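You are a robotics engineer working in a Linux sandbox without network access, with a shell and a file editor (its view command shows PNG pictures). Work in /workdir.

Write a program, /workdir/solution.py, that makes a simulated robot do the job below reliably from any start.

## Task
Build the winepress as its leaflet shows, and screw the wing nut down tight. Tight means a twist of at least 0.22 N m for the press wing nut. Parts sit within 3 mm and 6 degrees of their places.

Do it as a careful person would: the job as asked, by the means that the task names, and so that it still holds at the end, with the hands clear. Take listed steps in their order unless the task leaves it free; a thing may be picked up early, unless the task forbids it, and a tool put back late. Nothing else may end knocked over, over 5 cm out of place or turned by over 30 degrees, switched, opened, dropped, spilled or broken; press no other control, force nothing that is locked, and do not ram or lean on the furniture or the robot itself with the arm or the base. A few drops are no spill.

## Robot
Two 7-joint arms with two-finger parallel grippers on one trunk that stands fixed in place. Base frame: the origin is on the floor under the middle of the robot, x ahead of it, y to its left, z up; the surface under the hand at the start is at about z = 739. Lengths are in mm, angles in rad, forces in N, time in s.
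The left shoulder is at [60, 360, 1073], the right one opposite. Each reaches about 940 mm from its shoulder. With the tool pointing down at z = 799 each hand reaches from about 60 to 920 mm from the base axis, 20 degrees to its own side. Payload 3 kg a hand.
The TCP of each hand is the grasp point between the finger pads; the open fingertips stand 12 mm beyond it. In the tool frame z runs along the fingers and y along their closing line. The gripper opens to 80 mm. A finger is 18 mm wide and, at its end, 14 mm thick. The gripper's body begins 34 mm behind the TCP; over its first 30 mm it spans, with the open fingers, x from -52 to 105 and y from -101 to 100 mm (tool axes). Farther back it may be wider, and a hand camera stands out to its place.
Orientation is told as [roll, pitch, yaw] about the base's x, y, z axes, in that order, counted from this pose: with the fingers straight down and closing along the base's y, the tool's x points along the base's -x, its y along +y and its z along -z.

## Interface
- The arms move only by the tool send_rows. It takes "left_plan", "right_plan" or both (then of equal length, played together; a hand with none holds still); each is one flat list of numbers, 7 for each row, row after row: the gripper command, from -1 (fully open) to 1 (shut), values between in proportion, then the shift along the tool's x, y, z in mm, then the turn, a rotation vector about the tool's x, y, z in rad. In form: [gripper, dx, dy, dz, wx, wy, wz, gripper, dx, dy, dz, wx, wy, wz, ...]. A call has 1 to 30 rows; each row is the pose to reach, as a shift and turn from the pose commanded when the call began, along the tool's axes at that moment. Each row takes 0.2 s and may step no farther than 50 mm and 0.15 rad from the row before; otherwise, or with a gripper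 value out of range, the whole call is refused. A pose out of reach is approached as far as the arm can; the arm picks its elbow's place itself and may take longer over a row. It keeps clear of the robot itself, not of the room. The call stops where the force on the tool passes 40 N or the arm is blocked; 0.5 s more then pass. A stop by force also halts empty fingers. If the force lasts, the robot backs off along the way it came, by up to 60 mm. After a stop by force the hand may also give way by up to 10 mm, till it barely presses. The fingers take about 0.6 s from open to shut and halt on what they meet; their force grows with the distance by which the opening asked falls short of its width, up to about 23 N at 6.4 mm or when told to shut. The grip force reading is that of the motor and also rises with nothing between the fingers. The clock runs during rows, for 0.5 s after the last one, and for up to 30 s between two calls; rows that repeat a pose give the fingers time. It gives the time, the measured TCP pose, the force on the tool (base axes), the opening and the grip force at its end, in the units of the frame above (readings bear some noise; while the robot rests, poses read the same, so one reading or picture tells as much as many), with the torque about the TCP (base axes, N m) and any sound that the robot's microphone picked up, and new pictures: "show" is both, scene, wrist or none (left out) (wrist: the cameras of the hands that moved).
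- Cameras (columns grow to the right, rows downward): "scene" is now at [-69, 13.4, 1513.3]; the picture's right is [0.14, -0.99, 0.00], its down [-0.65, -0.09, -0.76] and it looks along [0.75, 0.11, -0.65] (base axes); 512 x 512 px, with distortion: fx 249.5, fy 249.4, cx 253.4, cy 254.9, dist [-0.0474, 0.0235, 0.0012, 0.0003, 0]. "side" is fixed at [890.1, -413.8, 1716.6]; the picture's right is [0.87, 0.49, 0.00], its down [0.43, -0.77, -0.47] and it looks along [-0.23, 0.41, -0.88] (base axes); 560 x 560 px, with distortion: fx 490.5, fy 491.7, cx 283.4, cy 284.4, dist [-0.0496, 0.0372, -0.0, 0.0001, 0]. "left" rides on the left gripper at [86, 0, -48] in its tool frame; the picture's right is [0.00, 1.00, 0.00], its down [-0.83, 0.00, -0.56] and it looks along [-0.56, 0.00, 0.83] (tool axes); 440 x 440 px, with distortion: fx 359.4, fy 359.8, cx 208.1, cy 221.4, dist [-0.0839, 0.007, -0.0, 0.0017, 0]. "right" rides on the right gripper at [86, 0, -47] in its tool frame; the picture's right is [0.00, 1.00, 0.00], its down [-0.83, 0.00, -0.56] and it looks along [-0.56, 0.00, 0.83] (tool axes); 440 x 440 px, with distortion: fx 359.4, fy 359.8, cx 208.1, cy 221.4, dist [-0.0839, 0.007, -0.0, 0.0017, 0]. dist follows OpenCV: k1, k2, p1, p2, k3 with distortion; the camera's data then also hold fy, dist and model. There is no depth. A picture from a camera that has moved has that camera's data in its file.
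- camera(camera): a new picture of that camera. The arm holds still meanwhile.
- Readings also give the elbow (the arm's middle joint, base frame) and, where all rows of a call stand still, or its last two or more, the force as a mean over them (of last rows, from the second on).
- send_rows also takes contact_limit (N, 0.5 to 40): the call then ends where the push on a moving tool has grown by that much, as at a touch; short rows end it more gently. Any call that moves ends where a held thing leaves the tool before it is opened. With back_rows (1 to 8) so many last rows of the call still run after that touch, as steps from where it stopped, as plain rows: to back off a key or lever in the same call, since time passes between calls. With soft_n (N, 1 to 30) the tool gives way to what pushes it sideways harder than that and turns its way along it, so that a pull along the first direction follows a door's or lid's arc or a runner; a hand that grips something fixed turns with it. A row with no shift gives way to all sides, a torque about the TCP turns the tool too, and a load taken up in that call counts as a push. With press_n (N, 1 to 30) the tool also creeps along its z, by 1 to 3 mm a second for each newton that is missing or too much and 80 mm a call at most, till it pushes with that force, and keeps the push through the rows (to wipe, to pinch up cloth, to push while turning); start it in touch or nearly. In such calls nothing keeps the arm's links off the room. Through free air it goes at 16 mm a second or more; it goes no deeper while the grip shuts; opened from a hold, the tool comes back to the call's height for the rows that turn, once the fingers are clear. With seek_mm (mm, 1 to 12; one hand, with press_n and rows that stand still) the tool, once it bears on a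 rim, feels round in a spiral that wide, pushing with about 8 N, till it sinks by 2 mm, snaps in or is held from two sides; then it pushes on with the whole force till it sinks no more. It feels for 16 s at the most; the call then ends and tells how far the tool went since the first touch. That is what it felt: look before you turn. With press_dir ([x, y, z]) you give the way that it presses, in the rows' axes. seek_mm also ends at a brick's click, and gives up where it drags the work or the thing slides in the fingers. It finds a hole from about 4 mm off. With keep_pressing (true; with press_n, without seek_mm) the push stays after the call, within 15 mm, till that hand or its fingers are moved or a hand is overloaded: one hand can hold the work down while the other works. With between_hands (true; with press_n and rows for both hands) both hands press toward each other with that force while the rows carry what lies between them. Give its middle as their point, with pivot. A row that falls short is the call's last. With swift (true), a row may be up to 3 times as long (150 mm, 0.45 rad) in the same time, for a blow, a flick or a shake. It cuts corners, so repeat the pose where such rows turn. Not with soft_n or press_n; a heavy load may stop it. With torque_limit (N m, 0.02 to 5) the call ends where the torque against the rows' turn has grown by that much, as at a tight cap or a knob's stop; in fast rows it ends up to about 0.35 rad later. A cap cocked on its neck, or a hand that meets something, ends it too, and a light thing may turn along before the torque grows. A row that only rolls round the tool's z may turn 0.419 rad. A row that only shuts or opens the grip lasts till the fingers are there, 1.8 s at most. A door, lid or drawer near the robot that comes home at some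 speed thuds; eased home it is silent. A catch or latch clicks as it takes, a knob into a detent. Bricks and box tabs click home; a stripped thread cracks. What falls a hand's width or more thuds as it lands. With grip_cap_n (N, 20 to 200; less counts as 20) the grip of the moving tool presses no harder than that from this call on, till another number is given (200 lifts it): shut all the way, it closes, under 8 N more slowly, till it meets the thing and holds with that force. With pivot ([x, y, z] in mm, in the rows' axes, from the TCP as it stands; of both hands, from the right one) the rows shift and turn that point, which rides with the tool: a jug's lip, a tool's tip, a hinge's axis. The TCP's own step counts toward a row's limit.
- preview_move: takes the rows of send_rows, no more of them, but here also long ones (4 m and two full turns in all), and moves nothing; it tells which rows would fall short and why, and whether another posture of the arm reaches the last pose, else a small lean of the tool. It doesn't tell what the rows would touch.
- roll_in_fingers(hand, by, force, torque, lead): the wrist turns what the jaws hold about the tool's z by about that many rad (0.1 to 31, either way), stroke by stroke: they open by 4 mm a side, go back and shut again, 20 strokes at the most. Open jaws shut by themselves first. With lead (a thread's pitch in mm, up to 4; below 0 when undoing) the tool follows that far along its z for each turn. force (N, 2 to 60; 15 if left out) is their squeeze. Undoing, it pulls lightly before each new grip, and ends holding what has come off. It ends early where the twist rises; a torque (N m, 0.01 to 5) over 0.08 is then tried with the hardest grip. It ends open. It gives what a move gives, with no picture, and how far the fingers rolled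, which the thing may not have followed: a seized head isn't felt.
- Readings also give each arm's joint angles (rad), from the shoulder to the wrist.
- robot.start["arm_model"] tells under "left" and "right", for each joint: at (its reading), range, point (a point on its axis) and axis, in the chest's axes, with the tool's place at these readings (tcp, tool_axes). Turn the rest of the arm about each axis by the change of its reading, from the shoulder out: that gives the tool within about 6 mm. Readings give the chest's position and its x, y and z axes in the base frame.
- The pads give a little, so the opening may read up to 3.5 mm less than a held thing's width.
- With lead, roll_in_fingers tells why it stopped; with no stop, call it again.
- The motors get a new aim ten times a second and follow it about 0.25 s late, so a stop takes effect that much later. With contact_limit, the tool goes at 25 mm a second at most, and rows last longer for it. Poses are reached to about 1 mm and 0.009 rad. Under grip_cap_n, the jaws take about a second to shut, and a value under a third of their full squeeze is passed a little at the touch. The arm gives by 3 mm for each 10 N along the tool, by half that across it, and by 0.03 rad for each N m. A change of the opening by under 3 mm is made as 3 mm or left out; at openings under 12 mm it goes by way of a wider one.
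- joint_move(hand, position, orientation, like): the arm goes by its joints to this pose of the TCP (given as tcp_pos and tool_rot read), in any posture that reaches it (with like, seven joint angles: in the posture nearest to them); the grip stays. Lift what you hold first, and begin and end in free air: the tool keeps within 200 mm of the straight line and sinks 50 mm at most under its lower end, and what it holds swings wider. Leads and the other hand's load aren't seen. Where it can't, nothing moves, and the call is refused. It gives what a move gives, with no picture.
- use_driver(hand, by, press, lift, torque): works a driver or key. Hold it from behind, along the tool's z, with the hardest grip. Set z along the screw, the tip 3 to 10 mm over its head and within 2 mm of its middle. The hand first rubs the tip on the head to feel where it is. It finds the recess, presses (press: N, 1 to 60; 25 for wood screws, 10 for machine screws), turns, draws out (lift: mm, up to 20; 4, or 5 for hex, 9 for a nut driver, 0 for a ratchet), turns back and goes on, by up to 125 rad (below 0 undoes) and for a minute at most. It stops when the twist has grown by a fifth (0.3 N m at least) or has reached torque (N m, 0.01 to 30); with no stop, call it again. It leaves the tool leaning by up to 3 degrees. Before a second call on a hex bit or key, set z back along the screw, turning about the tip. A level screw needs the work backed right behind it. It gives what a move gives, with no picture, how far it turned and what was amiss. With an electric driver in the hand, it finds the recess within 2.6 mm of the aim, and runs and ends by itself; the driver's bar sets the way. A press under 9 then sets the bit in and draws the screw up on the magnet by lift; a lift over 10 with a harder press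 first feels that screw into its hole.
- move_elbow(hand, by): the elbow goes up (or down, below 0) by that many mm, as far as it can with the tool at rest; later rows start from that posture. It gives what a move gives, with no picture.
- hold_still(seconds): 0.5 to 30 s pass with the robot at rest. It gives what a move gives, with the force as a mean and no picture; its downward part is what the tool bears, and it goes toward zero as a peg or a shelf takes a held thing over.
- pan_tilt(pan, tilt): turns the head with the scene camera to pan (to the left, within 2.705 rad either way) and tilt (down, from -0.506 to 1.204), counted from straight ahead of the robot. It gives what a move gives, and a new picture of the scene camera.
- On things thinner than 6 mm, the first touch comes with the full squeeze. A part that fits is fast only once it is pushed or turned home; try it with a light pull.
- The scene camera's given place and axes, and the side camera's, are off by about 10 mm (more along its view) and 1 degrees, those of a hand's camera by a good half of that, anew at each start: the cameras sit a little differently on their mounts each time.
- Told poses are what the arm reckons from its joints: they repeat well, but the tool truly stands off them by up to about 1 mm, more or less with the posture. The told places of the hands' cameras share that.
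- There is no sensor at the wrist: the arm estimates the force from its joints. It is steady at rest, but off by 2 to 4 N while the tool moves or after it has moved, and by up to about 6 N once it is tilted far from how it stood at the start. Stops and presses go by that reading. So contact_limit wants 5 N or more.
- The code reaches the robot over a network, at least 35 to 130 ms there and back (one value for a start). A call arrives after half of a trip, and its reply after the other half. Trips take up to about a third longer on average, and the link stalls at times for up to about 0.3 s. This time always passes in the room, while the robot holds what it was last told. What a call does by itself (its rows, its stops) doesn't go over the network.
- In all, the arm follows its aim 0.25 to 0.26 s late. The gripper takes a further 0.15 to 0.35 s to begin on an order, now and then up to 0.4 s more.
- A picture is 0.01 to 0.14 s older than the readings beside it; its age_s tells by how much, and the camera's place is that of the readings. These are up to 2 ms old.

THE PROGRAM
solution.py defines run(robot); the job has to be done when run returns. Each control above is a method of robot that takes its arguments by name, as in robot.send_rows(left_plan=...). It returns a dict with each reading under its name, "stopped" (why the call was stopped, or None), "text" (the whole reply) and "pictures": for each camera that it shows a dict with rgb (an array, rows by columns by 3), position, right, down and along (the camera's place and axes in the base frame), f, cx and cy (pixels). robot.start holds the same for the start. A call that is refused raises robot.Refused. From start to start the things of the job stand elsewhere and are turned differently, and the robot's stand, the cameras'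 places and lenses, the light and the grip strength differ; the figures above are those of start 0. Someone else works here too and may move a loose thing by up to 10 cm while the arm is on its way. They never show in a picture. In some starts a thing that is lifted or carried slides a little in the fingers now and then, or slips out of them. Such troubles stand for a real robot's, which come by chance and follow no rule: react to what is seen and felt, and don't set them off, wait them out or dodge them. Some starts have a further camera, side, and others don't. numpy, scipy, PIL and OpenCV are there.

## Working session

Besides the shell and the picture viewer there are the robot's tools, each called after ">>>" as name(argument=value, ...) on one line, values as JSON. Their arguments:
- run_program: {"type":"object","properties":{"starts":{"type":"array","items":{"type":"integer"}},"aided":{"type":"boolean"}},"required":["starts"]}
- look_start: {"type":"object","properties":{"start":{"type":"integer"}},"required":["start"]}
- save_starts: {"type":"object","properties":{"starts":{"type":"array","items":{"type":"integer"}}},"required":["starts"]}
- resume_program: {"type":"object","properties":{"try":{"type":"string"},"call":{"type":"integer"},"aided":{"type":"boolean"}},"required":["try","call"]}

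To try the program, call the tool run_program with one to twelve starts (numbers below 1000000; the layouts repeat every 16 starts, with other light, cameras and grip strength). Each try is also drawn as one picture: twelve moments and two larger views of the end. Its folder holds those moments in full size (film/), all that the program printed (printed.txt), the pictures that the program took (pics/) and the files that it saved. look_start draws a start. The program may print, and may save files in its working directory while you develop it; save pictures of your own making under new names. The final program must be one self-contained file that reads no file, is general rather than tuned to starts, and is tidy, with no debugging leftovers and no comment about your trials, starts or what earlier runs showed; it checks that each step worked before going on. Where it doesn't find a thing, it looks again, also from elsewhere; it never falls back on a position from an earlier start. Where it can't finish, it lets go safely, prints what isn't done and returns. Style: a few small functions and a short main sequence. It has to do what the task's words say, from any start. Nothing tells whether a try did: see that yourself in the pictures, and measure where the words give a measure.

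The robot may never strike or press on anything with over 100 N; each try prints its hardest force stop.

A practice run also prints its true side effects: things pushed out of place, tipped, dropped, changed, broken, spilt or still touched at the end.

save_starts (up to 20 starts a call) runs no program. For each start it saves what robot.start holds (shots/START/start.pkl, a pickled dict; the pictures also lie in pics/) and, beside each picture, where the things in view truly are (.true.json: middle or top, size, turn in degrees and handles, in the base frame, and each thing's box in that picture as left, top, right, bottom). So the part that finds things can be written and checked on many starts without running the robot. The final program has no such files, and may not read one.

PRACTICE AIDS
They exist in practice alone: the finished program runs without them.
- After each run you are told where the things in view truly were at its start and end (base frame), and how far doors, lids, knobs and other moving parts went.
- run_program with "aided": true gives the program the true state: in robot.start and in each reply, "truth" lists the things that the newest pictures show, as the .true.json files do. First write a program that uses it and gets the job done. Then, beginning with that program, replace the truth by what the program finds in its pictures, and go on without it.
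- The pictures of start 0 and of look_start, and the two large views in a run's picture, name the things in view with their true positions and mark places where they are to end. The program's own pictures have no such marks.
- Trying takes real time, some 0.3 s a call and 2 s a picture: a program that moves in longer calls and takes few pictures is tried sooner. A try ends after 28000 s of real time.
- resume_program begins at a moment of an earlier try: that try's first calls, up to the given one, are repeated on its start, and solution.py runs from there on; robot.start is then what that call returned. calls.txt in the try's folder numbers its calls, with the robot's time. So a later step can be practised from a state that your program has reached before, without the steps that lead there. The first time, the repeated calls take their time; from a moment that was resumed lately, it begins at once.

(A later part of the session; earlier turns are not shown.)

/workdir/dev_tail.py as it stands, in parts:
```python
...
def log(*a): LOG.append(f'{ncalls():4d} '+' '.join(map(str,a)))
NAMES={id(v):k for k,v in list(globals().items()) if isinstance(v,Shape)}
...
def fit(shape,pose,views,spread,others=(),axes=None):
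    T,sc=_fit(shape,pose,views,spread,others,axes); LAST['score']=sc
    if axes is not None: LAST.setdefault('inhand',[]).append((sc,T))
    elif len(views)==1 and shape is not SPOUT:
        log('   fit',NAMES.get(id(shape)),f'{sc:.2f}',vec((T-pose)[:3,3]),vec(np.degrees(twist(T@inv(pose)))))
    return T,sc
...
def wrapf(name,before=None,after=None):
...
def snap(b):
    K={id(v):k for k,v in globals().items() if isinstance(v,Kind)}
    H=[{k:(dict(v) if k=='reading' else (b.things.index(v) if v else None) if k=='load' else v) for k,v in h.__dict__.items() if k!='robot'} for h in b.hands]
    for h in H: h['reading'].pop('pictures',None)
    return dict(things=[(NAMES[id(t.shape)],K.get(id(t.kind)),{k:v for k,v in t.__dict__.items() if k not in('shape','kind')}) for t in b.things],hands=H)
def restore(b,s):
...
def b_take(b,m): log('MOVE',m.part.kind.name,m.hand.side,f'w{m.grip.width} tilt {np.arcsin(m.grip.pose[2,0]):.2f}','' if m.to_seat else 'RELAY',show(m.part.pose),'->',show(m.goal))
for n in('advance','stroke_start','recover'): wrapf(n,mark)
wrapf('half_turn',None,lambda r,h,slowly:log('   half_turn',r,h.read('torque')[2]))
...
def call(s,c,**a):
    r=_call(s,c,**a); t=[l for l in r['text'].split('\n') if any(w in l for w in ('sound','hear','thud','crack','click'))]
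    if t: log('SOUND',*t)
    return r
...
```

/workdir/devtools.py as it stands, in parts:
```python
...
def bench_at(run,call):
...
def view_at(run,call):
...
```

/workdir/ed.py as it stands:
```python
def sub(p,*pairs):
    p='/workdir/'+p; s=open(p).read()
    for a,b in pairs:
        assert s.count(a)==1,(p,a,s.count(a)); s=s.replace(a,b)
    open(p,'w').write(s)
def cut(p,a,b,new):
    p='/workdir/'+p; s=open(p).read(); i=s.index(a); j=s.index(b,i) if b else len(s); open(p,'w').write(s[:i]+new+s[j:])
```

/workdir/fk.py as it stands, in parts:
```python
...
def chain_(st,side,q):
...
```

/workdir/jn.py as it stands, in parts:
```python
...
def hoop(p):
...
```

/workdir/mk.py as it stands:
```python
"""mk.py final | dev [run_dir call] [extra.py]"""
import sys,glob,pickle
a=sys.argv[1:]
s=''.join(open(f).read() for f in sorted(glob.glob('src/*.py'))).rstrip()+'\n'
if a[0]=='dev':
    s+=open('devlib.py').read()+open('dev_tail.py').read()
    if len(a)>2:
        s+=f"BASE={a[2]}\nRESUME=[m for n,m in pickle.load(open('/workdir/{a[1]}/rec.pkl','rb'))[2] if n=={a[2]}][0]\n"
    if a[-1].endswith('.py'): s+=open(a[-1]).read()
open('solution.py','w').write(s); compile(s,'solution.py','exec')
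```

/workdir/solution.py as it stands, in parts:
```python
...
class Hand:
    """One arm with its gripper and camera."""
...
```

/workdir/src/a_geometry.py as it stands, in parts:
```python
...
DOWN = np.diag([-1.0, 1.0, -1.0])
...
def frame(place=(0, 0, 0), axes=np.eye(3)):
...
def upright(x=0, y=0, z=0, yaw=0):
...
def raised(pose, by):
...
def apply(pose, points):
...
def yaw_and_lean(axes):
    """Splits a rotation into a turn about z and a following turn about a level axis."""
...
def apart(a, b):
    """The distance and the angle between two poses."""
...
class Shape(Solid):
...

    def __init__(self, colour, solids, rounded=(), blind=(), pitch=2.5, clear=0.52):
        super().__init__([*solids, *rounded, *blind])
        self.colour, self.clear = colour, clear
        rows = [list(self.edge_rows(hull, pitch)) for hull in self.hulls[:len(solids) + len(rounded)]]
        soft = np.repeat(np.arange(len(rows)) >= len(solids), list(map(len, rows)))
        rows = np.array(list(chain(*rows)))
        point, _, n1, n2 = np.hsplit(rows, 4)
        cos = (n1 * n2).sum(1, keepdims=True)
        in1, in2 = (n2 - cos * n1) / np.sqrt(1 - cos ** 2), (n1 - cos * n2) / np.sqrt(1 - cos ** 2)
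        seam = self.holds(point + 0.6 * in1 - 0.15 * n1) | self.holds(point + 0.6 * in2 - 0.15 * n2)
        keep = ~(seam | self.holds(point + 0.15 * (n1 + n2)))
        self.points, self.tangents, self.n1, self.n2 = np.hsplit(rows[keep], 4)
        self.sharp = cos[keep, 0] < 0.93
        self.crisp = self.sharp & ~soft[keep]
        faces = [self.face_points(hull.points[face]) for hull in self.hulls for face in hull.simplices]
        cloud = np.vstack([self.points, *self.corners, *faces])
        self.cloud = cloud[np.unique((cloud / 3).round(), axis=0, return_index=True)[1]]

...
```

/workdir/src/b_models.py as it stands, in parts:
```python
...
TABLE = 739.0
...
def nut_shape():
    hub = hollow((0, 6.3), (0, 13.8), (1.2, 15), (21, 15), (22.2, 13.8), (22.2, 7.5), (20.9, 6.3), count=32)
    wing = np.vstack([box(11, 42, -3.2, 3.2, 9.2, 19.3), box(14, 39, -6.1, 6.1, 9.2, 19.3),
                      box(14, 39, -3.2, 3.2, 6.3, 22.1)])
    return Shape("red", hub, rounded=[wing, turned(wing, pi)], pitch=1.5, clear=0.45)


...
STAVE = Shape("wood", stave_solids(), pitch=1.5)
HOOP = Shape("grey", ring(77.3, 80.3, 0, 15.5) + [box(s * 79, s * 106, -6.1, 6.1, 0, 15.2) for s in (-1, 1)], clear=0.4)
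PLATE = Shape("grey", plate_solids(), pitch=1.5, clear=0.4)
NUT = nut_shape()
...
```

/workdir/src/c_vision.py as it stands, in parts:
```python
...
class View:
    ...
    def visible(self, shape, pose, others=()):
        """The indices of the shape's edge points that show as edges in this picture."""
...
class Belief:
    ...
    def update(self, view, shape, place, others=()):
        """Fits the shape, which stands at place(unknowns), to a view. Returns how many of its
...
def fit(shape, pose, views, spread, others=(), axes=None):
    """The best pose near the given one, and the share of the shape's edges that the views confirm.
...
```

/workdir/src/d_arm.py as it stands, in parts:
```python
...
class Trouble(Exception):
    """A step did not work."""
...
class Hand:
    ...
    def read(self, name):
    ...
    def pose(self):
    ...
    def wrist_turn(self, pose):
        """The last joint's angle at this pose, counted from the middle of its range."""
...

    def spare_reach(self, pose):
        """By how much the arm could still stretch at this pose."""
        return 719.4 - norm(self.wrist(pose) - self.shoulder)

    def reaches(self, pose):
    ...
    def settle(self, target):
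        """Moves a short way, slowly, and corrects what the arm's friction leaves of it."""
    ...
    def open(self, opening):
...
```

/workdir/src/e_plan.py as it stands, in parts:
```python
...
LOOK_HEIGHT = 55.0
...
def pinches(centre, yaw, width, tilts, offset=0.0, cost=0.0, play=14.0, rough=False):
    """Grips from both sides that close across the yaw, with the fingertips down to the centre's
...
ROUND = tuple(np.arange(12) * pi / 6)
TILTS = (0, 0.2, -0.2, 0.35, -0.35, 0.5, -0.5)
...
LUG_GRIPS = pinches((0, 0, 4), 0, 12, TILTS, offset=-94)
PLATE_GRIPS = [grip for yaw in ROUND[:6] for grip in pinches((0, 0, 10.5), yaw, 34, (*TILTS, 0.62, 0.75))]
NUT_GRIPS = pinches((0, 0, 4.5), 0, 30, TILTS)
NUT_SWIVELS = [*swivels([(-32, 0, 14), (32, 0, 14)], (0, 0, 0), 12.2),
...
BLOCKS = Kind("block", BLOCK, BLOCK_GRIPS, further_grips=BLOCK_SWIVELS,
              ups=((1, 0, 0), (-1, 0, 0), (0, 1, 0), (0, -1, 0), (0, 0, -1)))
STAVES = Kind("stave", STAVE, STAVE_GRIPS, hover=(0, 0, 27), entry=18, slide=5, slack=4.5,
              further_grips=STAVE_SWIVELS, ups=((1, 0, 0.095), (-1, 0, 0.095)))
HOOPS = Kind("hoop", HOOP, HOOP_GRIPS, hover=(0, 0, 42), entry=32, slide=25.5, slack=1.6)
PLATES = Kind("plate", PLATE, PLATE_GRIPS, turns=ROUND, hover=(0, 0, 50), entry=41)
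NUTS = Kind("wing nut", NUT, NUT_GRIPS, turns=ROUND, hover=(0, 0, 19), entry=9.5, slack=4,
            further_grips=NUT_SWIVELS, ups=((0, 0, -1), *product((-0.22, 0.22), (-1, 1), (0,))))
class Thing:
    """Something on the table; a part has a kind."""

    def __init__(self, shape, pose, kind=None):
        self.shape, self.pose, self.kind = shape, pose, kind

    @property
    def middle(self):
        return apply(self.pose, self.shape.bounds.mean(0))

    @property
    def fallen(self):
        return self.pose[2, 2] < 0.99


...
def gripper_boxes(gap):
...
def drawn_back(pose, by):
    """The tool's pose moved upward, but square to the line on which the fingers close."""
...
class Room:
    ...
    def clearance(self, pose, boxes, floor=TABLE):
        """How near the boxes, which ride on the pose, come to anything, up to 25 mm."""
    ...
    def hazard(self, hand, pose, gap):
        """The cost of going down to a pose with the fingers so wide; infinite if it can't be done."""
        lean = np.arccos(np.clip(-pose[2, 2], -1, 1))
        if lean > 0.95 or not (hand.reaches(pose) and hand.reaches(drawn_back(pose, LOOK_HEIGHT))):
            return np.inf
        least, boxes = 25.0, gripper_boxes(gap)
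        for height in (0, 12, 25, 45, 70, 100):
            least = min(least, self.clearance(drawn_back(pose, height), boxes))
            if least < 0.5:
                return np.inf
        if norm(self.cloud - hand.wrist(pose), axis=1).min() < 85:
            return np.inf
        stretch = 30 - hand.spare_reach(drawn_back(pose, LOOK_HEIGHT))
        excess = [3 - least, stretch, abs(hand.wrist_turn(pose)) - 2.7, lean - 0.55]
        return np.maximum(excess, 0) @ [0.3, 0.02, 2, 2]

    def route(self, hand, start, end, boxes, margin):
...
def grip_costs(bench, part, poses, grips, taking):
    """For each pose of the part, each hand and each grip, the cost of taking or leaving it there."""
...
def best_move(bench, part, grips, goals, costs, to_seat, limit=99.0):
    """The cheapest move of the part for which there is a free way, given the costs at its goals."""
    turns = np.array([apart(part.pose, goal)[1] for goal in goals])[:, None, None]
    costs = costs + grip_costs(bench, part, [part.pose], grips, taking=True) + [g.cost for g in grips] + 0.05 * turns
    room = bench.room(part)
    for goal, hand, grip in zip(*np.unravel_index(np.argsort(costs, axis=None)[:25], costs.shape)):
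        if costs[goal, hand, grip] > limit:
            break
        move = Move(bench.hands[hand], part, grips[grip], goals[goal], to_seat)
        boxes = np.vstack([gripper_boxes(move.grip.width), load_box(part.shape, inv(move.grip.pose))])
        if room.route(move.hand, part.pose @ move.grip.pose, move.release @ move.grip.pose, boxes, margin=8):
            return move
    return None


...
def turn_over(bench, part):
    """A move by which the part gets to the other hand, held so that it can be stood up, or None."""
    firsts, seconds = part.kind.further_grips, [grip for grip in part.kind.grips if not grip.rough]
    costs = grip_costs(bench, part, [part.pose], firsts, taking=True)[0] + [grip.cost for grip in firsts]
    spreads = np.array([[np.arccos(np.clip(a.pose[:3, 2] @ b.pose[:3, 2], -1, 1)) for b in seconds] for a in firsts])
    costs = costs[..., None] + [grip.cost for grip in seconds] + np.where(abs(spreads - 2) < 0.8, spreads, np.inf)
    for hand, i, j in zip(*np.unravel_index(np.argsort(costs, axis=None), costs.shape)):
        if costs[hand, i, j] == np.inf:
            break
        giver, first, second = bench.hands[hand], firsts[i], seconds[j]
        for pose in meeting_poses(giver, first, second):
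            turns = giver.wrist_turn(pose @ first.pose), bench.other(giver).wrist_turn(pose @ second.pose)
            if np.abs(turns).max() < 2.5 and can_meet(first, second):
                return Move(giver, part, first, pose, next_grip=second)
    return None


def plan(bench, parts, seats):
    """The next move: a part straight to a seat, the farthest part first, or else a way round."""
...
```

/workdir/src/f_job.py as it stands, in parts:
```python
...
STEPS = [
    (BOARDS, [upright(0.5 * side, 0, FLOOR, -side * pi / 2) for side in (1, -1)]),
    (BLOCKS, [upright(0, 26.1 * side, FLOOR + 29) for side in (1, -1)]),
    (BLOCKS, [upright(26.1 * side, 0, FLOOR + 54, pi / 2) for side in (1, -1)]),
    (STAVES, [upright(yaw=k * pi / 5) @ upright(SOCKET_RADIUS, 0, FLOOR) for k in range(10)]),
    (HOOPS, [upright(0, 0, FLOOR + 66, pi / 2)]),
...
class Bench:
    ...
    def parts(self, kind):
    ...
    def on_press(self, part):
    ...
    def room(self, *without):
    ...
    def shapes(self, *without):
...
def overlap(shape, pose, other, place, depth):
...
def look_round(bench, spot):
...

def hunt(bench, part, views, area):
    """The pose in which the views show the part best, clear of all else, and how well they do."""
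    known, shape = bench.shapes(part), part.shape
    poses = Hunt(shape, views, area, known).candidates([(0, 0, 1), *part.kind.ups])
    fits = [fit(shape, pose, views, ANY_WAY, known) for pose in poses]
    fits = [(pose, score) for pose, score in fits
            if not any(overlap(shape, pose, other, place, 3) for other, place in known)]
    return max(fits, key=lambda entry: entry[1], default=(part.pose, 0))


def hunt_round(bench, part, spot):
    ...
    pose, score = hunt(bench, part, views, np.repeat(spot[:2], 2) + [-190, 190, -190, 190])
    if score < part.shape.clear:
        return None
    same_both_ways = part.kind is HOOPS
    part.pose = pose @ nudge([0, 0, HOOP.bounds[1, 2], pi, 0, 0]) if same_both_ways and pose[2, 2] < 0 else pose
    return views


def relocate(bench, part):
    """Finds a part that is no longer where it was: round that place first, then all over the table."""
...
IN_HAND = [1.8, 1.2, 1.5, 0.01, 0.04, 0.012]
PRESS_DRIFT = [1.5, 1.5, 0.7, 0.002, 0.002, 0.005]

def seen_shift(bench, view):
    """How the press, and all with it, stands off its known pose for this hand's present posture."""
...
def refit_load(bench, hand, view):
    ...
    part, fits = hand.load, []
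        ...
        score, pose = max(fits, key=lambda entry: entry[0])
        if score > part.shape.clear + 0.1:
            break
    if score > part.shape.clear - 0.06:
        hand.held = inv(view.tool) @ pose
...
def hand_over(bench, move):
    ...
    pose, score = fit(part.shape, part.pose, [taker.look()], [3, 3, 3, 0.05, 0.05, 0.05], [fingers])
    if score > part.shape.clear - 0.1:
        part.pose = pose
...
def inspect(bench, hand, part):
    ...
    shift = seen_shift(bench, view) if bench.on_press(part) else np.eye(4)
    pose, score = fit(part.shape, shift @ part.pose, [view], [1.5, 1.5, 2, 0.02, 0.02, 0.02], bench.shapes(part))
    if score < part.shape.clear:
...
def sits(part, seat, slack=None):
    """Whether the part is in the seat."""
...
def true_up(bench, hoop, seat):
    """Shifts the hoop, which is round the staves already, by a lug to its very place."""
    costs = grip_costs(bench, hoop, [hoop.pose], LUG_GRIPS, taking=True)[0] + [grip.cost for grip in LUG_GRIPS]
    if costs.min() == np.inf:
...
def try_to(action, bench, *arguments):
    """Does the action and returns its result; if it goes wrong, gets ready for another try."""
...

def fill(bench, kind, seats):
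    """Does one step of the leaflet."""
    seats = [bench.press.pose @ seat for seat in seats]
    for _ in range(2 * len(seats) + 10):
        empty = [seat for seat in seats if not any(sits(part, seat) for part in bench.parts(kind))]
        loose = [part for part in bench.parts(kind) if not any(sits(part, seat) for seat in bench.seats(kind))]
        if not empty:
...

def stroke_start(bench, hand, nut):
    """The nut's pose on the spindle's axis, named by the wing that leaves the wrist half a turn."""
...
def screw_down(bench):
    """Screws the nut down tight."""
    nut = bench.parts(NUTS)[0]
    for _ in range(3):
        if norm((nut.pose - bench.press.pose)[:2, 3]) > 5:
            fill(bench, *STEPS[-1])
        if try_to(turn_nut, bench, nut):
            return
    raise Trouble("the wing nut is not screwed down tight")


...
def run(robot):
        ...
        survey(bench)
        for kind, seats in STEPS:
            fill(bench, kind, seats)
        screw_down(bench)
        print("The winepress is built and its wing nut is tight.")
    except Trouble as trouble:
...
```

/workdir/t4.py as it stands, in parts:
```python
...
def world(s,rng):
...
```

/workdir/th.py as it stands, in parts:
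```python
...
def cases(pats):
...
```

View /workdir/o.png

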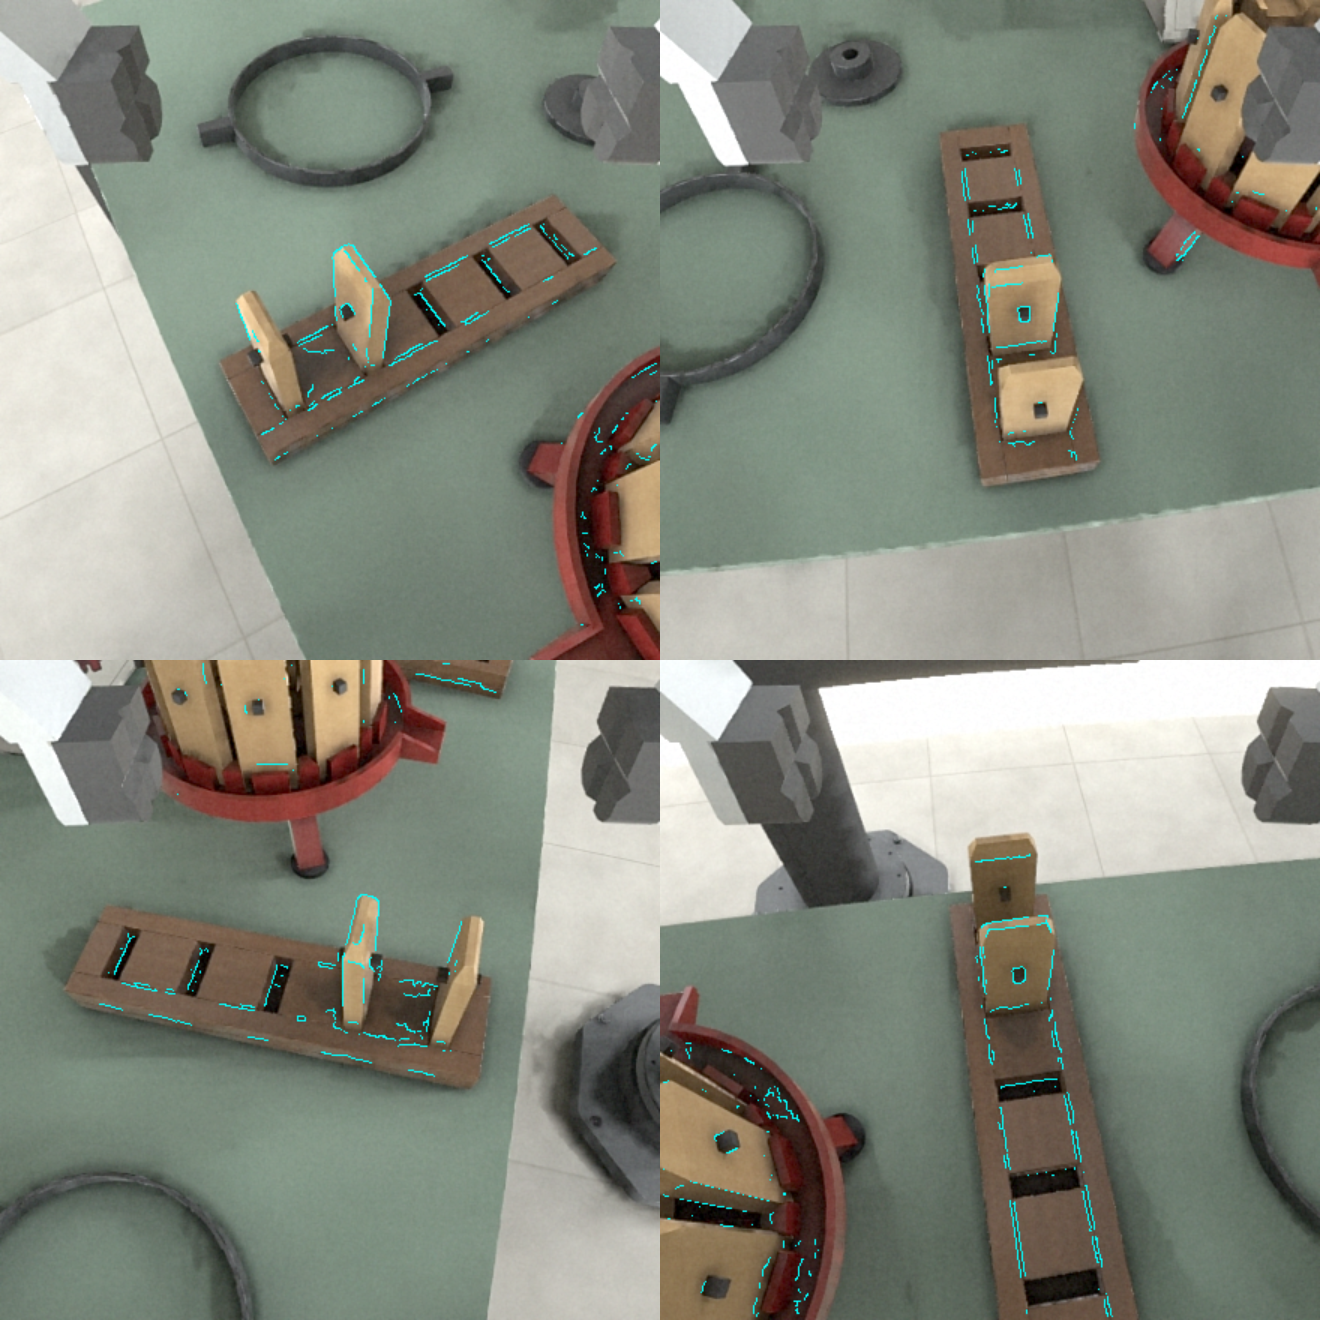

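```bash
cd /workdir && python - <<'E'
from ed import sub
sub('src/d_arm.py',
("""    def spare_reach(self, pose):""","""    def housing(self, pose):
        \"\"\"Points along the wrist's housing, which stands out to the right of the forearm.\"\"\"
        wrist = self.wrist(pose)
        aside = np.cross(self.shoulder - wrist, pose[:3, 2])
        return wrist + np.outer([-10, 45, 95], aside / norm(aside))

    def spare_reach(self, pose):"""))
sub('src/e_plan.py',
("""        if norm(self.cloud - hand.wrist(pose), axis=1).min() < 85:
            return np.inf
        stretch = 30 - hand.spare_reach(drawn_back(pose, LOOK_HEIGHT))
        excess = [3 - least, stretch, abs(hand.wrist_turn(pose)) - 2.7, lean - 0.55]
        return np.maximum(excess, 0) @ [0.3, 0.02, 2, 2]
""","""        wrist_room = min(norm(self.cloud - point, axis=1).min() for point in hand.housing(pose))
        if wrist_room < 66:
            return np.inf
        stretch = 30 - hand.spare_reach(drawn_back(pose, LOOK_HEIGHT))
        excess = [3 - least, 90 - wrist_room, stretch, abs(hand.wrist_turn(pose)) - 2.7, lean - 0.55]
        return np.maximum(excess, 0) @ [0.3, 0.04, 0.02, 2, 2]
"""),
("hover=(0, 0, 27), entry=18, slide=5, slack=4.5","hover=(0, 0, 27), entry=18, slide=7.5, slack=4.5"))
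sub('src/a_geometry.py',("clear=0.52","clear=0.46"))
sub('src/b_models.py',("clear=0.45)","clear=0.39)"),("for s in (-1, 1)], clear=0.4)","for s in (-1, 1)], clear=0.34)"),("pitch=1.5, clear=0.4)","pitch=1.5, clear=0.34)"))
sub('src/f_job.py',("if score > part.shape.clear + 0.1:\n            break\n    if score > part.shape.clear - 0.06:","if score > part.shape.clear + 0.16:\n            break\n    if score > part.shape.clear:"),
("if score > part.shape.clear - 0.1:","if score > part.shape.clear:"),
("    if score < part.shape.clear:\n        return None","    if score < part.shape.clear + 0.12:\n        return None"))
E
cat > tc.py <<'E'
from th import *
for run,c,b,part,views,spot,l in cases(['024_start21','026_start31','026_start32','026_start34']):
    if (run[-2:],c) not in (('21',982),('31',848),('32',607),('34',582)): continue
    part.pose=raised(part.pose,-500); print(run,c,spot.round())
    for v in views: v.told=inv(seen_shift(b,v))@v.told
    for p in b.things:
        if p.kind and b.on_press(p):
            o=b.shapes(p); n=sum(len(v.visible(p.shape,p.pose,o)) for v in views)
            T,sc=fit(p.shape,p.pose,views,[1.5,1.5,2,.02,.02,.02],o); m=frame(p.shape.bounds.mean(0))
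            d,a=apart(T@m,p.pose@m); print(f'  {p.kind.name[:3]} {n/len(p.shape.points):.2f} sc {sc:.2f} d {d:.1f} a {a:.2f}',end=';')
    print()
for c in (826,871,886,1049):
    b,v=view_at('026_start46',c); p=b.parts(HOOPS)[0]; print(c,fit(HOOP,p.pose,[v],[1.5,1.5,2,.02,.02,.02],b.shapes(p))[1])
E
python tc.py
cat > t9.py <<'E'
from t4 import *
for s in map(int,sys.argv[1:]):
    b=world(s,np.random.default_rng(s)); out=[]
    for kind,seats in STEPS[:5]:
        for p,q in zip([p for p in b.parts(kind) if not b.on_press(p)],seats): p.pose=b.press.pose@q
    p=b.parts(PLATES)[0]; rng=np.random.default_rng(s)
    for x,y in ((860,330),(900,320),(920,320),(940,330),(920,360),(940,400),(880,300),(940,470)):
        p.pose=upright(x,y,TABLE,rng.uniform(0,6)); r=b.room(p)
        if norm(r.cloud[:,:2]-(x,y),axis=1).min()<42: continue
        m=plan(b,[p],b.seats(PLATES))
        out.append(f'{x},{y}:'+('FAIL' if not m else f'{np.arcsin(m.grip.pose[2,0]):.2f}{"" if m.to_seat else "R"}/%.0f'%min(norm(r.cloud-q,axis=1).min() for q in m.hand.housing(p.pose@m.grip.pose))))
    print(s,*out,flush=True)
E
(python t9.py 14 13 > h1.txt & python t9.py 0 5 > h2.txt; wait); cat h1.txt h2.txt; grep -h "MOVE plate" runs/02[1-6]*/log.txt runs/019*/log.txt| awk '{print $8,$9,$7}' | tr '\n' ' '
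```

```text
024_start21 982 [703. -47. 770.]
  sta 0.00 sc 0.00 d 0.0 a 0.00;  sta 0.33 sc 0.64 d 4.4 a 0.03;  sta 0.04 sc 0.00 d 0.0 a 0.00;  sta 1.19 sc 0.84 d 1.8 a 0.01;  sta 1.47 sc 0.84 d 1.1 a 0.01;  sta 1.36 sc 0.91 d 0.5 a 0.00;  sta 1.18 sc 0.78 d 0.4 a 0.01;  sta 0.01 sc 0.00 d 0.0 a 0.00;  sta 0.50 sc 0.83 d 0.8 a 0.01;  sta 0.00 sc 0.00 d 0.0 a 0.00;  hoo 1.07 sc 0.71 d 1.0 a 0.02;  boa 0.19 sc 0.70 d 1.0 a 0.01;  boa 0.22 sc 0.80 d 0.7 a 0.01;  blo 0.69 sc 0.86 d 1.1 a 0.00;  blo 0.66 sc 0.86 d 0.6 a 0.01;  blo 0.41 sc 0.82 d 1.1 a 0.01;  blo 0.23 sc 0.84 d 0.3 a 0.01;  pla 0.87 sc 0.72 d 0.7 a 0.00;
026_start31 848 [720.  99. 770.]
  sta 1.50 sc 0.73 d 0.9 a 0.00;  sta 1.68 sc 0.81 d 3.1 a 0.07;  sta 1.53 sc 0.73 d 1.7 a 0.01;  sta 1.68 sc 0.84 d 1.6 a 0.02;  sta 1.46 sc 0.83 d 0.8 a 0.01;  sta 1.54 sc 0.77 d 1.1 a 0.01;  sta 1.70 sc 0.82 d 1.6 a 0.01;  sta 1.67 sc 0.81 d 2.6 a 0.00;  sta 1.46 sc 0.65 d 3.9 a 0.07;  sta 1.48 sc 0.73 d 2.0 a 0.00;  boa 0.40 sc 0.39 d 3.4 a 0.03;  boa 0.45 sc 0.49 d 2.1 a 0.01;  blo 2.33 sc 0.75 d 0.9 a 0.00;  blo 1.14 sc 0.74 d 0.9 a 0.02;  blo 2.48 sc 0.73 d 0.9 a 0.00;  blo 0.96 sc 0.54 d 1.4 a 0.00;
026_start32 607 [748. 259. 770.]
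  sta 0.00 sc 0.00 d 0.0 a 0.00;  sta 0.00 sc 0.00 d 0.0 a 0.00;  sta 1.38 sc 0.64 d 1.4 a 0.01;  sta 1.39 sc 0.60 d 1.7 a 0.01;  sta 2.09 sc 0.68 d 1.9 a 0.01;  sta 0.72 sc 0.78 d 1.0 a 0.02;  boa 0.23 sc 0.68 d 2.4 a 0.01;  boa 0.31 sc 0.69 d 0.8 a 0.01;  blo 0.60 sc 0.79 d 0.9 a 0.01;  blo 0.12 sc 0.72 d 0.6 a 0.00;  blo 0.83 sc 0.83 d 0.2 a 0.01;  blo 0.39 sc 0.72 d 1.7 a 0.01;
026_start34 582 [699. 311. 768.]
  boa 0.59 sc 0.88 d 0.6 a 0.01;  boa 0.53 sc 0.83 d 0.3 a 0.01;  blo 0.50 sc 0.92 d 0.4 a 0.01;  blo 0.02 sc 0.00 d 0.0 a 0.00;  blo 0.21 sc 0.83 d 0.9 a 0.01;
826 0.10167725188436257
871 0.1468956319700261
886 0.17149085741307138
1049 0.13876858153038826
14 860,330:-0.20/109 900,320:-0.35/89 920,320:0.75/80 940,330:FAIL 920,360:-0.50/101 940,400:0.75/81 880,300:-0.35/90 940,470:FAIL
13 860,330:-0.20/100 900,320:-0.50/100 920,320:-0.50/75 940,330:FAIL 920,360:0.62/130 940,400:FAIL 880,300:0.50/127 940,470:FAIL
0 940,330:FAIL 920,360:-0.50/103 940,400:0.75/73 940,470:FAIL
5 900,320:0.50/133 920,320:0.62/95 940,330:FAIL 920,360:0.50/86 940,400:0.75/76 940,470:FAIL
[835.5 432.7 0.00 [890.7 392.8 0.35 RELAY [934.2 0.75 [587.7 -200.6 0.00 [869.2 438.7 0.20 [868.6 438.7 0.20 [868.9 439.0 0.20 [865.4 456.4 0.20 [865.3 457.0 0.20 [863.7 451.1 0.20 [893.3 400.7 0.35 [837.3 386.0 0.00 [843.3 449.0 0.20 [912.7 397.1 0.50 [869.6 448.6 0.20 [929.4 335.7 0.62 [935.7 381.9 0.62 [846.0 431.1 0.20 [822.0 367.6 0.00 [916.1 322.7 0.50 
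```

```bash
cd /workdir && python - <<'E'
import glob,re
D={}
for f in sorted(glob.glob('runs/0*/log.txt')):
    s=int(re.search(r'start(\d+)',f).group(1))%16
    t=open(f).read(); m=re.search(r'PLA\((\S+) (\S+)\)',t); n=re.search(r'NUT\((\S+) (\S+)\)',t)
    if m: D[s]=(m.groups(),n.groups() if n else None)
print(sorted(D.items()))
E
cat > t10.py <<'E'
from fk import *
import re
# how far the true wrist housing is from the estimate, and from the things
for run in sorted(glob.glob('runs/02[46]*')):
    run=run[5:]; st,calls,marks=pickle.load(open(f'runs/{run}/rec.pkl','rb')); L=[l for l in open(f'runs/{run}/log.txt')]
    for a,l in enumerate(L):
        if 'MOVE' in l and abs(float(re.search(r'tilt (\S+)',l).group(1)))>.34:
            g=[x for x in L[a:a+4] if ' gap ' in x]
            if not g: continue
            c=int(g[0].split()[0]); b=bench_at(run,c); side='left' if 'left' in l else 'right'; h=b.hands[side=='right']; r=calls[c-1][2]; h.reading.update(r)
            C=chain_(st,side,r[side+'_joint angles']); W,ax=C[5]; est=h.housing(h.pose); room=b.room()
            d=room.cloud-W; s=-(d@ax); rad=norm(d+s[:,None]*ax,axis=1); gap=np.hypot(np.maximum(rad-50,0),np.maximum(np.maximum(s-130,-55-s),0)).min()
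            print(run[4:],*l.split()[2:7],'tip err',(W-95*ax-est[2]).round(),'model %.0f true gap %.0f'%(min(norm(room.cloud-q,axis=1).min() for q in est),gap))
E
python t10.py | awk '$NF<45'
```

```text
[(0, (('913', '397'), ('639', '-335'))), (1, (('929', '336'), ('622', '-359'))), (2, (('872', '392'), ('663', '-383'))), (3, (('835', '433'), ('679', '-383'))), (4, (('891', '393'), ('647', '-377'))), (5, (('934', '440'), ('665', '-335'))), (6, (('936', '382'), ('669', '-371'))), (7, (('869', '439'), ('601', '-349'))), (8, (('865', '456'), ('655', '-324'))), (9, (('846', '431'), ('755', '-381'))), (11, (('893', '401'), ('730', '-383'))), (13, (('837', '386'), ('655', '-375'))), (14, (('916', '323'), ('594', '-322'))), (15, (('843', '449'), ('589', '-325')))]
start21 plate left w34 tilt 0.75 tip err [-10.  14.  -7.] model 80 true gap 17
start33 plate left w34 tilt 0.62 tip err [-13.  23.  -6.] model 30 true gap 8
start46 plate left w34 tilt 0.50 tip err [ 15. -17.   7.] model 26 true gap 0
```

```bash
cd /workdir && cat > t9.py <<'E'
from t4 import *
G=[g for yaw in np.arange(24)*pi/24 for g in pinches((0,0,10.5),yaw,34,(*TILTS,.62,.75,.88))]
for s in map(int,sys.argv[1:]):
  for n in (5,4):
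    b=world(s,np.random.default_rng(s)); out=[]
    for kind,seats in STEPS[:n]:
        for p,q in zip([p for p in b.parts(kind) if not b.on_press(p)],seats): p.pose=b.press.pose@q
    p=b.parts(PLATES)[0]; h=b.hands[0]
    for x,y in ((916,323),(929,336),(940,320),(945,350),(936,382),(945,400),(934,440),(945,470)):
        p.pose=upright(x,y,TABLE,0); r=b.room(); best=[]
        if norm(b.room(p).cloud[:,:2]-(x,y),axis=1).min()<42: continue
        for g in G:
            T=p.pose@g.pose
            if h.reaches(T) and h.reaches(drawn_back(T,LOOK_HEIGHT)) and r.clearance(T,gripper_boxes(48))>.5:
                best.append((round(min(norm(r.cloud-q,axis=1).min() for q in h.housing(T))),round(np.arcsin(g.pose[2,0]),2),round(np.degrees(yaw_and_lean(T[:3,:3]@DOWN)[0])),round(h.spare_reach(T))))
        best.sort(); out.append(f'{x},{y}:{len(best)} '+(' '.join(map(str,best[-1])) if best else ''))
    print(s,n,' | '.join(out),flush=True)
E
(python t9.py 14 > h1.txt & python t9.py 1 > h2.txt; wait); cat h1.txt h2.txt
```

```text
14 5 916,323:38 135 0.75 135 14 | 929,336:25 126 0.75 142 9 | 940,320:9 64 0.88 158 10 | 945,350:0  | 936,382:15 135 0.88 150 10 | 945,400:0  | 934,440:13 156 0.88 158 11 | 945,470:0 
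14 4 916,323:38 131 0.75 135 14 | 929,336:25 124 0.75 142 9 | 940,320:9 86 0.88 158 10 | 945,350:0  | 936,382:15 113 0.75 158 10 | 945,400:0  | 934,440:13 114 0.75 165 10 | 945,470:0 
1 5 916,323:43 164 0.88 128 8 | 929,336:25 133 0.88 142 13 | 940,320:9 64 0.88 158 10 | 945,350:0  | 936,382:15 151 0.88 150 10 | 945,400:0  | 934,440:14 175 0.88 158 11 | 945,470:0 
1 4 916,323:43 132 0.75 135 14 | 929,336:25 126 0.75 142 9 | 940,320:9 89 0.88 158 10 | 945,350:0  | 936,382:15 113 0.75 158 10 | 945,400:0  | 934,440:14 113 0.75 165 10 | 945,470:0 
```

```bash
cd /workdir && cat > tc2.py <<'E'
from th import *
for run,c,b,part,views,spot,l in cases(['026_start32','026_start34','024_start20','026_start29','024_start23']):
    if (run[-2:],c) not in (('32',607),('34',582),('20',392),('20',672),('29',521),('23',529)): continue
    part.pose=raised(part.pose,-500); print(run,c,spot.round())
    for v in views: v.told=inv(seen_shift(b,v))@v.told
    for kind in (BLOCKS,STAVES):
      for seat in b.seats(kind):
        if any(sits(p,seat) for p in b.parts(kind)): continue
        o=b.shapes(); n=sum(len(v.visible(kind.shape,seat,o)) for v in views)
        T,sc=fit(kind.shape,seat,views,[1.5,1.5,2,.02,.02,.02],o)
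        if n/len(kind.shape.points)>.5: print(f'  {kind.name[:3]} {n/len(kind.shape.points):.2f} sc {sc:.2f} d {apart(T,seat)[0]:.1f}',end=';')
    print()
E
python tc2.py
```

```text
024_start20 392 [728. -91. 769.]
  sta 0.81 sc 0.25 d 0.9;  sta 1.52 sc 0.27 d 4.3;  sta 0.70 sc 0.29 d 2.0;
024_start20 672 [613. 290. 769.]

024_start23 529 [758. -63. 770.]
  sta 1.53 sc 0.36 d 2.3;  sta 1.19 sc 0.23 d 2.0;
026_start29 521 [738. 255. 769.]
  sta 0.52 sc 0.21 d 2.1;  sta 1.24 sc 0.14 d 2.1;  sta 0.80 sc 0.15 d 3.5;
026_start32 607 [748. 259. 770.]

026_start34 582 [699. 311. 768.]
  sta 1.05 sc 0.20 d 1.2;  sta 1.42 sc 0.28 d 4.1;  sta 0.73 sc 0.22 d 2.7;
```

```bash
cd /workdir && python - <<'E'
from ed import sub
sub('src/e_plan.py',
("""PLATE_GRIPS = [grip for yaw in ROUND[:6] for grip in pinches((0, 0, 10.5), yaw, 34, (*TILTS, 0.62, 0.75))]
""","""PLATE_GRIPS = [*chain(*(pinches((0, 0, 10.5), yaw, 34, TILTS) for yaw in ROUND[:6])),
               *chain(*(pinches((0, 0, 10.5), k * pi / 18, 34, (0.5, 0.62, 0.75, 0.88), offset=4) for k in range(18)))]
"""),
("3 - least, 90 - wrist_room,","3 - least, 100 - wrist_room,"),("[0.3, 0.04, 0.02, 2, 2]","[0.3, 0.03, 0.02, 2, 2]"),
("""    \"\"\"Something on the table; a part has a kind.\"\"\"

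    def __init__(self, shape, pose, kind=None):
        self.shape, self.pose, self.kind = shape, pose, kind
""","""    \"\"\"Something on the table; a part has a kind.\"\"\"

    def __init__(self, shape, pose, kind=None):
        self.shape, self.pose, self.kind = shape, pose, kind
        self.used = []  # the grips by which it has been taken

    def cost(self, grip):
        \"\"\"A grip's cost, which grows once it has been needed twice and so seems not to serve.\"\"\"
        return grip.cost + 1.5 * max(0, sum(used is grip for used in self.used) - 1)
"""),
("""    costs = costs + grip_costs(bench, part, [part.pose], grips, taking=True) + [g.cost for g in grips] + 0.05 * turns
""","""    costs = costs + grip_costs(bench, part, [part.pose], grips, taking=True) + [*map(part.cost, grips)] + 0.05 * turns
"""),
("taking=True)[0] + [grip.cost for grip in firsts]","taking=True)[0] + [*map(part.cost, firsts)]"))
sub('src/f_job.py',
("""    part.pose = pose
    hand.settle(drawn_back(pose @ grip.pose, 28))
""","""    part.pose = pose
    part.used.append(grip)
    hand.settle(drawn_back(pose @ grip.pose, 28))
"""),
("taking=True)[0] + [grip.cost for grip in LUG_GRIPS]","taking=True)[0] + [*map(hoop.cost, LUG_GRIPS)]"),
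("PRESS_DRIFT =","AT_REST = [1.5, 1.5, 2, 0.02, 0.02, 0.02]\nPRESS_DRIFT ="),
("[view], [1.5, 1.5, 2, 0.02, 0.02, 0.02], bench.shapes(part))","[view], AT_REST, bench.shapes(part))"),
("""def fill(bench, kind, seats):
    \"\"\"Does one step of the leaflet.\"\"\"
    seats = [bench.press.pose @ seat for seat in seats]
    for _ in range(2 * len(seats) + 10):
        empty = [seat for seat in seats if not any(sits(part, seat) for part in bench.parts(kind))]
""","""def empty_seats(bench, kind, seats):
    seats = [bench.press.pose @ seat for seat in seats]
    return [seat for seat in seats if not any(sits(part, seat) for part in bench.parts(kind))]


def fill(bench, kind, seats):
    \"\"\"Does one step of the leaflet.\"\"\"
    for _ in range(2 * len(seats) + 10):
        empty = empty_seats(bench, kind, seats)
"""),
("""def stroke_start(""","""def still_built(bench, steps):
    \"\"\"Looks round the press for parts that have been knocked since; tells whether the steps still hold.\"\"\"
    views = look_round(bench, bench.press.middle)
    for view in views:
        view.told = inv(seen_shift(bench, view)) @ view.told
    for part in [thing for thing in bench.things if thing.kind and bench.on_press(thing)]:
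        shape, others = part.shape, bench.shapes(part)
        if sum(len(view.visible(shape, part.pose, others)) for view in views) > 0.6 * len(shape.points):
            pose, score = fit(shape, part.pose, views, AT_REST, others)
            if score < shape.clear:
                relocate(bench, part)
            elif norm(Thing(shape, pose).middle - part.middle) > 4.5 or apart(pose, part.pose)[1] > 0.1:
                part.pose = pose
    return not any(empty_seats(bench, *step) for step in steps)


def build(bench, steps):
    \"\"\"Does what is left of these steps, and sees that they all hold.\"\"\"
    for _ in range(3):
        for step in steps:
            fill(bench, *step)
        if try_to(still_built, bench, steps):
            return
    raise Trouble("its parts do not stay in their places")


def stroke_start("""),
("""    nut = bench.parts(NUTS)[0]
    for _ in range(3):
        if norm((nut.pose - bench.press.pose)[:2, 3]) > 5:
            fill(bench, *STEPS[-1])
        if try_to(turn_nut, bench, nut):
            return
    raise Trouble("the wing nut is not screwed down tight")
""","""    for _, nut in product(range(3), bench.parts(NUTS)):
        if norm((nut.pose - bench.press.pose)[:2, 3]) > 5:
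            fill(bench, *STEPS[-1])
        if try_to(turn_nut, bench, nut):
            return
    raise Trouble("the wing nut is not screwed down tight")
"""),
("""    \"\"\"Screws the nut down tight.\"\"\"""","""    \"\"\"Sets the nut on the spindle and screws it down tight.\"\"\""""),
("""        for kind, seats in STEPS:
            fill(bench, kind, seats)
        screw_down(bench)
""","""        for count in (3, 4, 6):
            build(bench, STEPS[:count])
        screw_down(bench)
        if not still_built(bench, STEPS[:-1]):
            raise Trouble("a part has come out of its place")
"""),
("""    fits = [(pose, score) for pose, score in fits
            if not any(overlap(shape, pose, other, place, 3) for other, place in known)]
    return max(fits, key=lambda entry: entry[1], default=(part.pose, 0))
""","""    fits = [(pose, score) for pose, score in fits if can_lie(shape, pose, known)]
    return max(fits, key=lambda entry: entry[1], default=(part.pose, 0))
"""),
("""def hunt(bench, part, views, area):
    \"\"\"The pose in which the views show the part best, clear of all else, and how well they do.\"\"\"
""","""def can_lie(shape, pose, others):
    \"\"\"Whether a shape at this pose lies on the table or on something, and in nothing.\"\"\"
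    borne = apply(pose, shape.cloud)[:, 2].min() < TABLE + 6 or any(overlap(shape, pose, *o, -5) for o in others)
    return borne and not any(overlap(shape, pose, *other, 3) for other in others)


def hunt(bench, part, views, area):
    \"\"\"The pose in which the views show the part best, and how well they do.\"\"\"
"""))
sub('dev_tail.py',("for n in('advance','stroke_start','recover'): wrapf(n,mark)","""for n in('advance','stroke_start','recover','still_built'): wrapf(n,mark)
def a_still(r,b,s):
    log('   checked' if r else 'CHECK FAILED',*[f'{n[:2]}{sc:.2f}/{d:.1f}' for n,sc,d in LAST['multi']])
wrapf('still_built',lambda b,s:LAST.update(multi=[]),a_still)"""),
("    if axes is not None:","    if spread is AT_REST and len(views)>1: LAST['multi'].append((NAMES[id(shape)],sc,norm(Thing(shape,T).middle-Thing(shape,pose).middle)))\n    if axes is not None:"),
("for k,v in t.__dict__.items() if k not in('shape','kind')}","for k,v in t.__dict__.items() if k not in('shape','kind','used')}"),
("('sound','hear','thud','crack','click')","('sound','hear','thud','crack','click','leant')"))
E
python t4.py 14 1 > h1.txt & python t4.py 5 2 > h2.txt; wait; cat h1.txt h2.txt; python th.py 026_start31 026_start34 | cut -c1-120
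```

```text
14 boR boR>[ 610 -211] boL blR blR/0.6 blR blR>[ 610 -240] blL stR stL stL stL stL stL stL stL stL stL hoL plL/0.5 wiR 45
1 boR boR>[ 569 -241] boL blR blR blR blR30/0.5>[ 590 -220] blL stR34 stR34/0.5 stR stL stL stL stL stL stL stL hoL plL wiR 43
5 boL boL blR blR blR30/0.5>[ 590 -220] blL blR30/0.5>[ 590 -220] blL stR34 stR stL stL stL stL stL stL stL stL hoL plL/0.5 wiR 51
2 boR boL blR blR blR blR30/0.5>[ 590 -220] blL stR stR34/0.5 stL stL stL stL stL stL stL stL hoL plL/0.5 wiR 42
026_start31 758 hoop 4 old 0.73 689 509 739 new 0.73 689 509 754 up -1.00 13s
026_start31 801 hoop 4 old 0.64 688 508 738 new 0.65 688 509 754 up -1.00 13s
026_start31 848 hoop 4 old 0.71 690 149 864 new 0.71 698 143 851 up 0.79 13s
026_start34 159 block 4 old 0.92 757 -396 739 new 0.92 757 -396 739 up 1.00 11s
026_start34 315 block 4 old 0.00 831 -168 252 new 0.88 833 -169 739 up 1.00 11s
026_start34 406 block 16 old 0.00 831 -168 252 new 0.81 833 -169 740 up 1.00 36s
026_start34 430 block 4 old 0.90 833 -169 739 new 0.90 833 -169 739 up 1.00 13s
026_start34 470 block 4 old 0.00 832 -169 254 new 0.90 834 -169 739 up 1.00 13s
026_start34 561 block 16 old 0.40 698 325 780 new 0.84 833 -169 740 up 1.00 43s
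026_start34 582 block 4 old 0.00 832 -169 254 new 0.00 832 -169 254 up 1.00 9s
```

```bash
cd /workdir
python mk.py dev && python -c "import ast;ast.parse(open('solution.py').read())"
```

```text
(no output)
```

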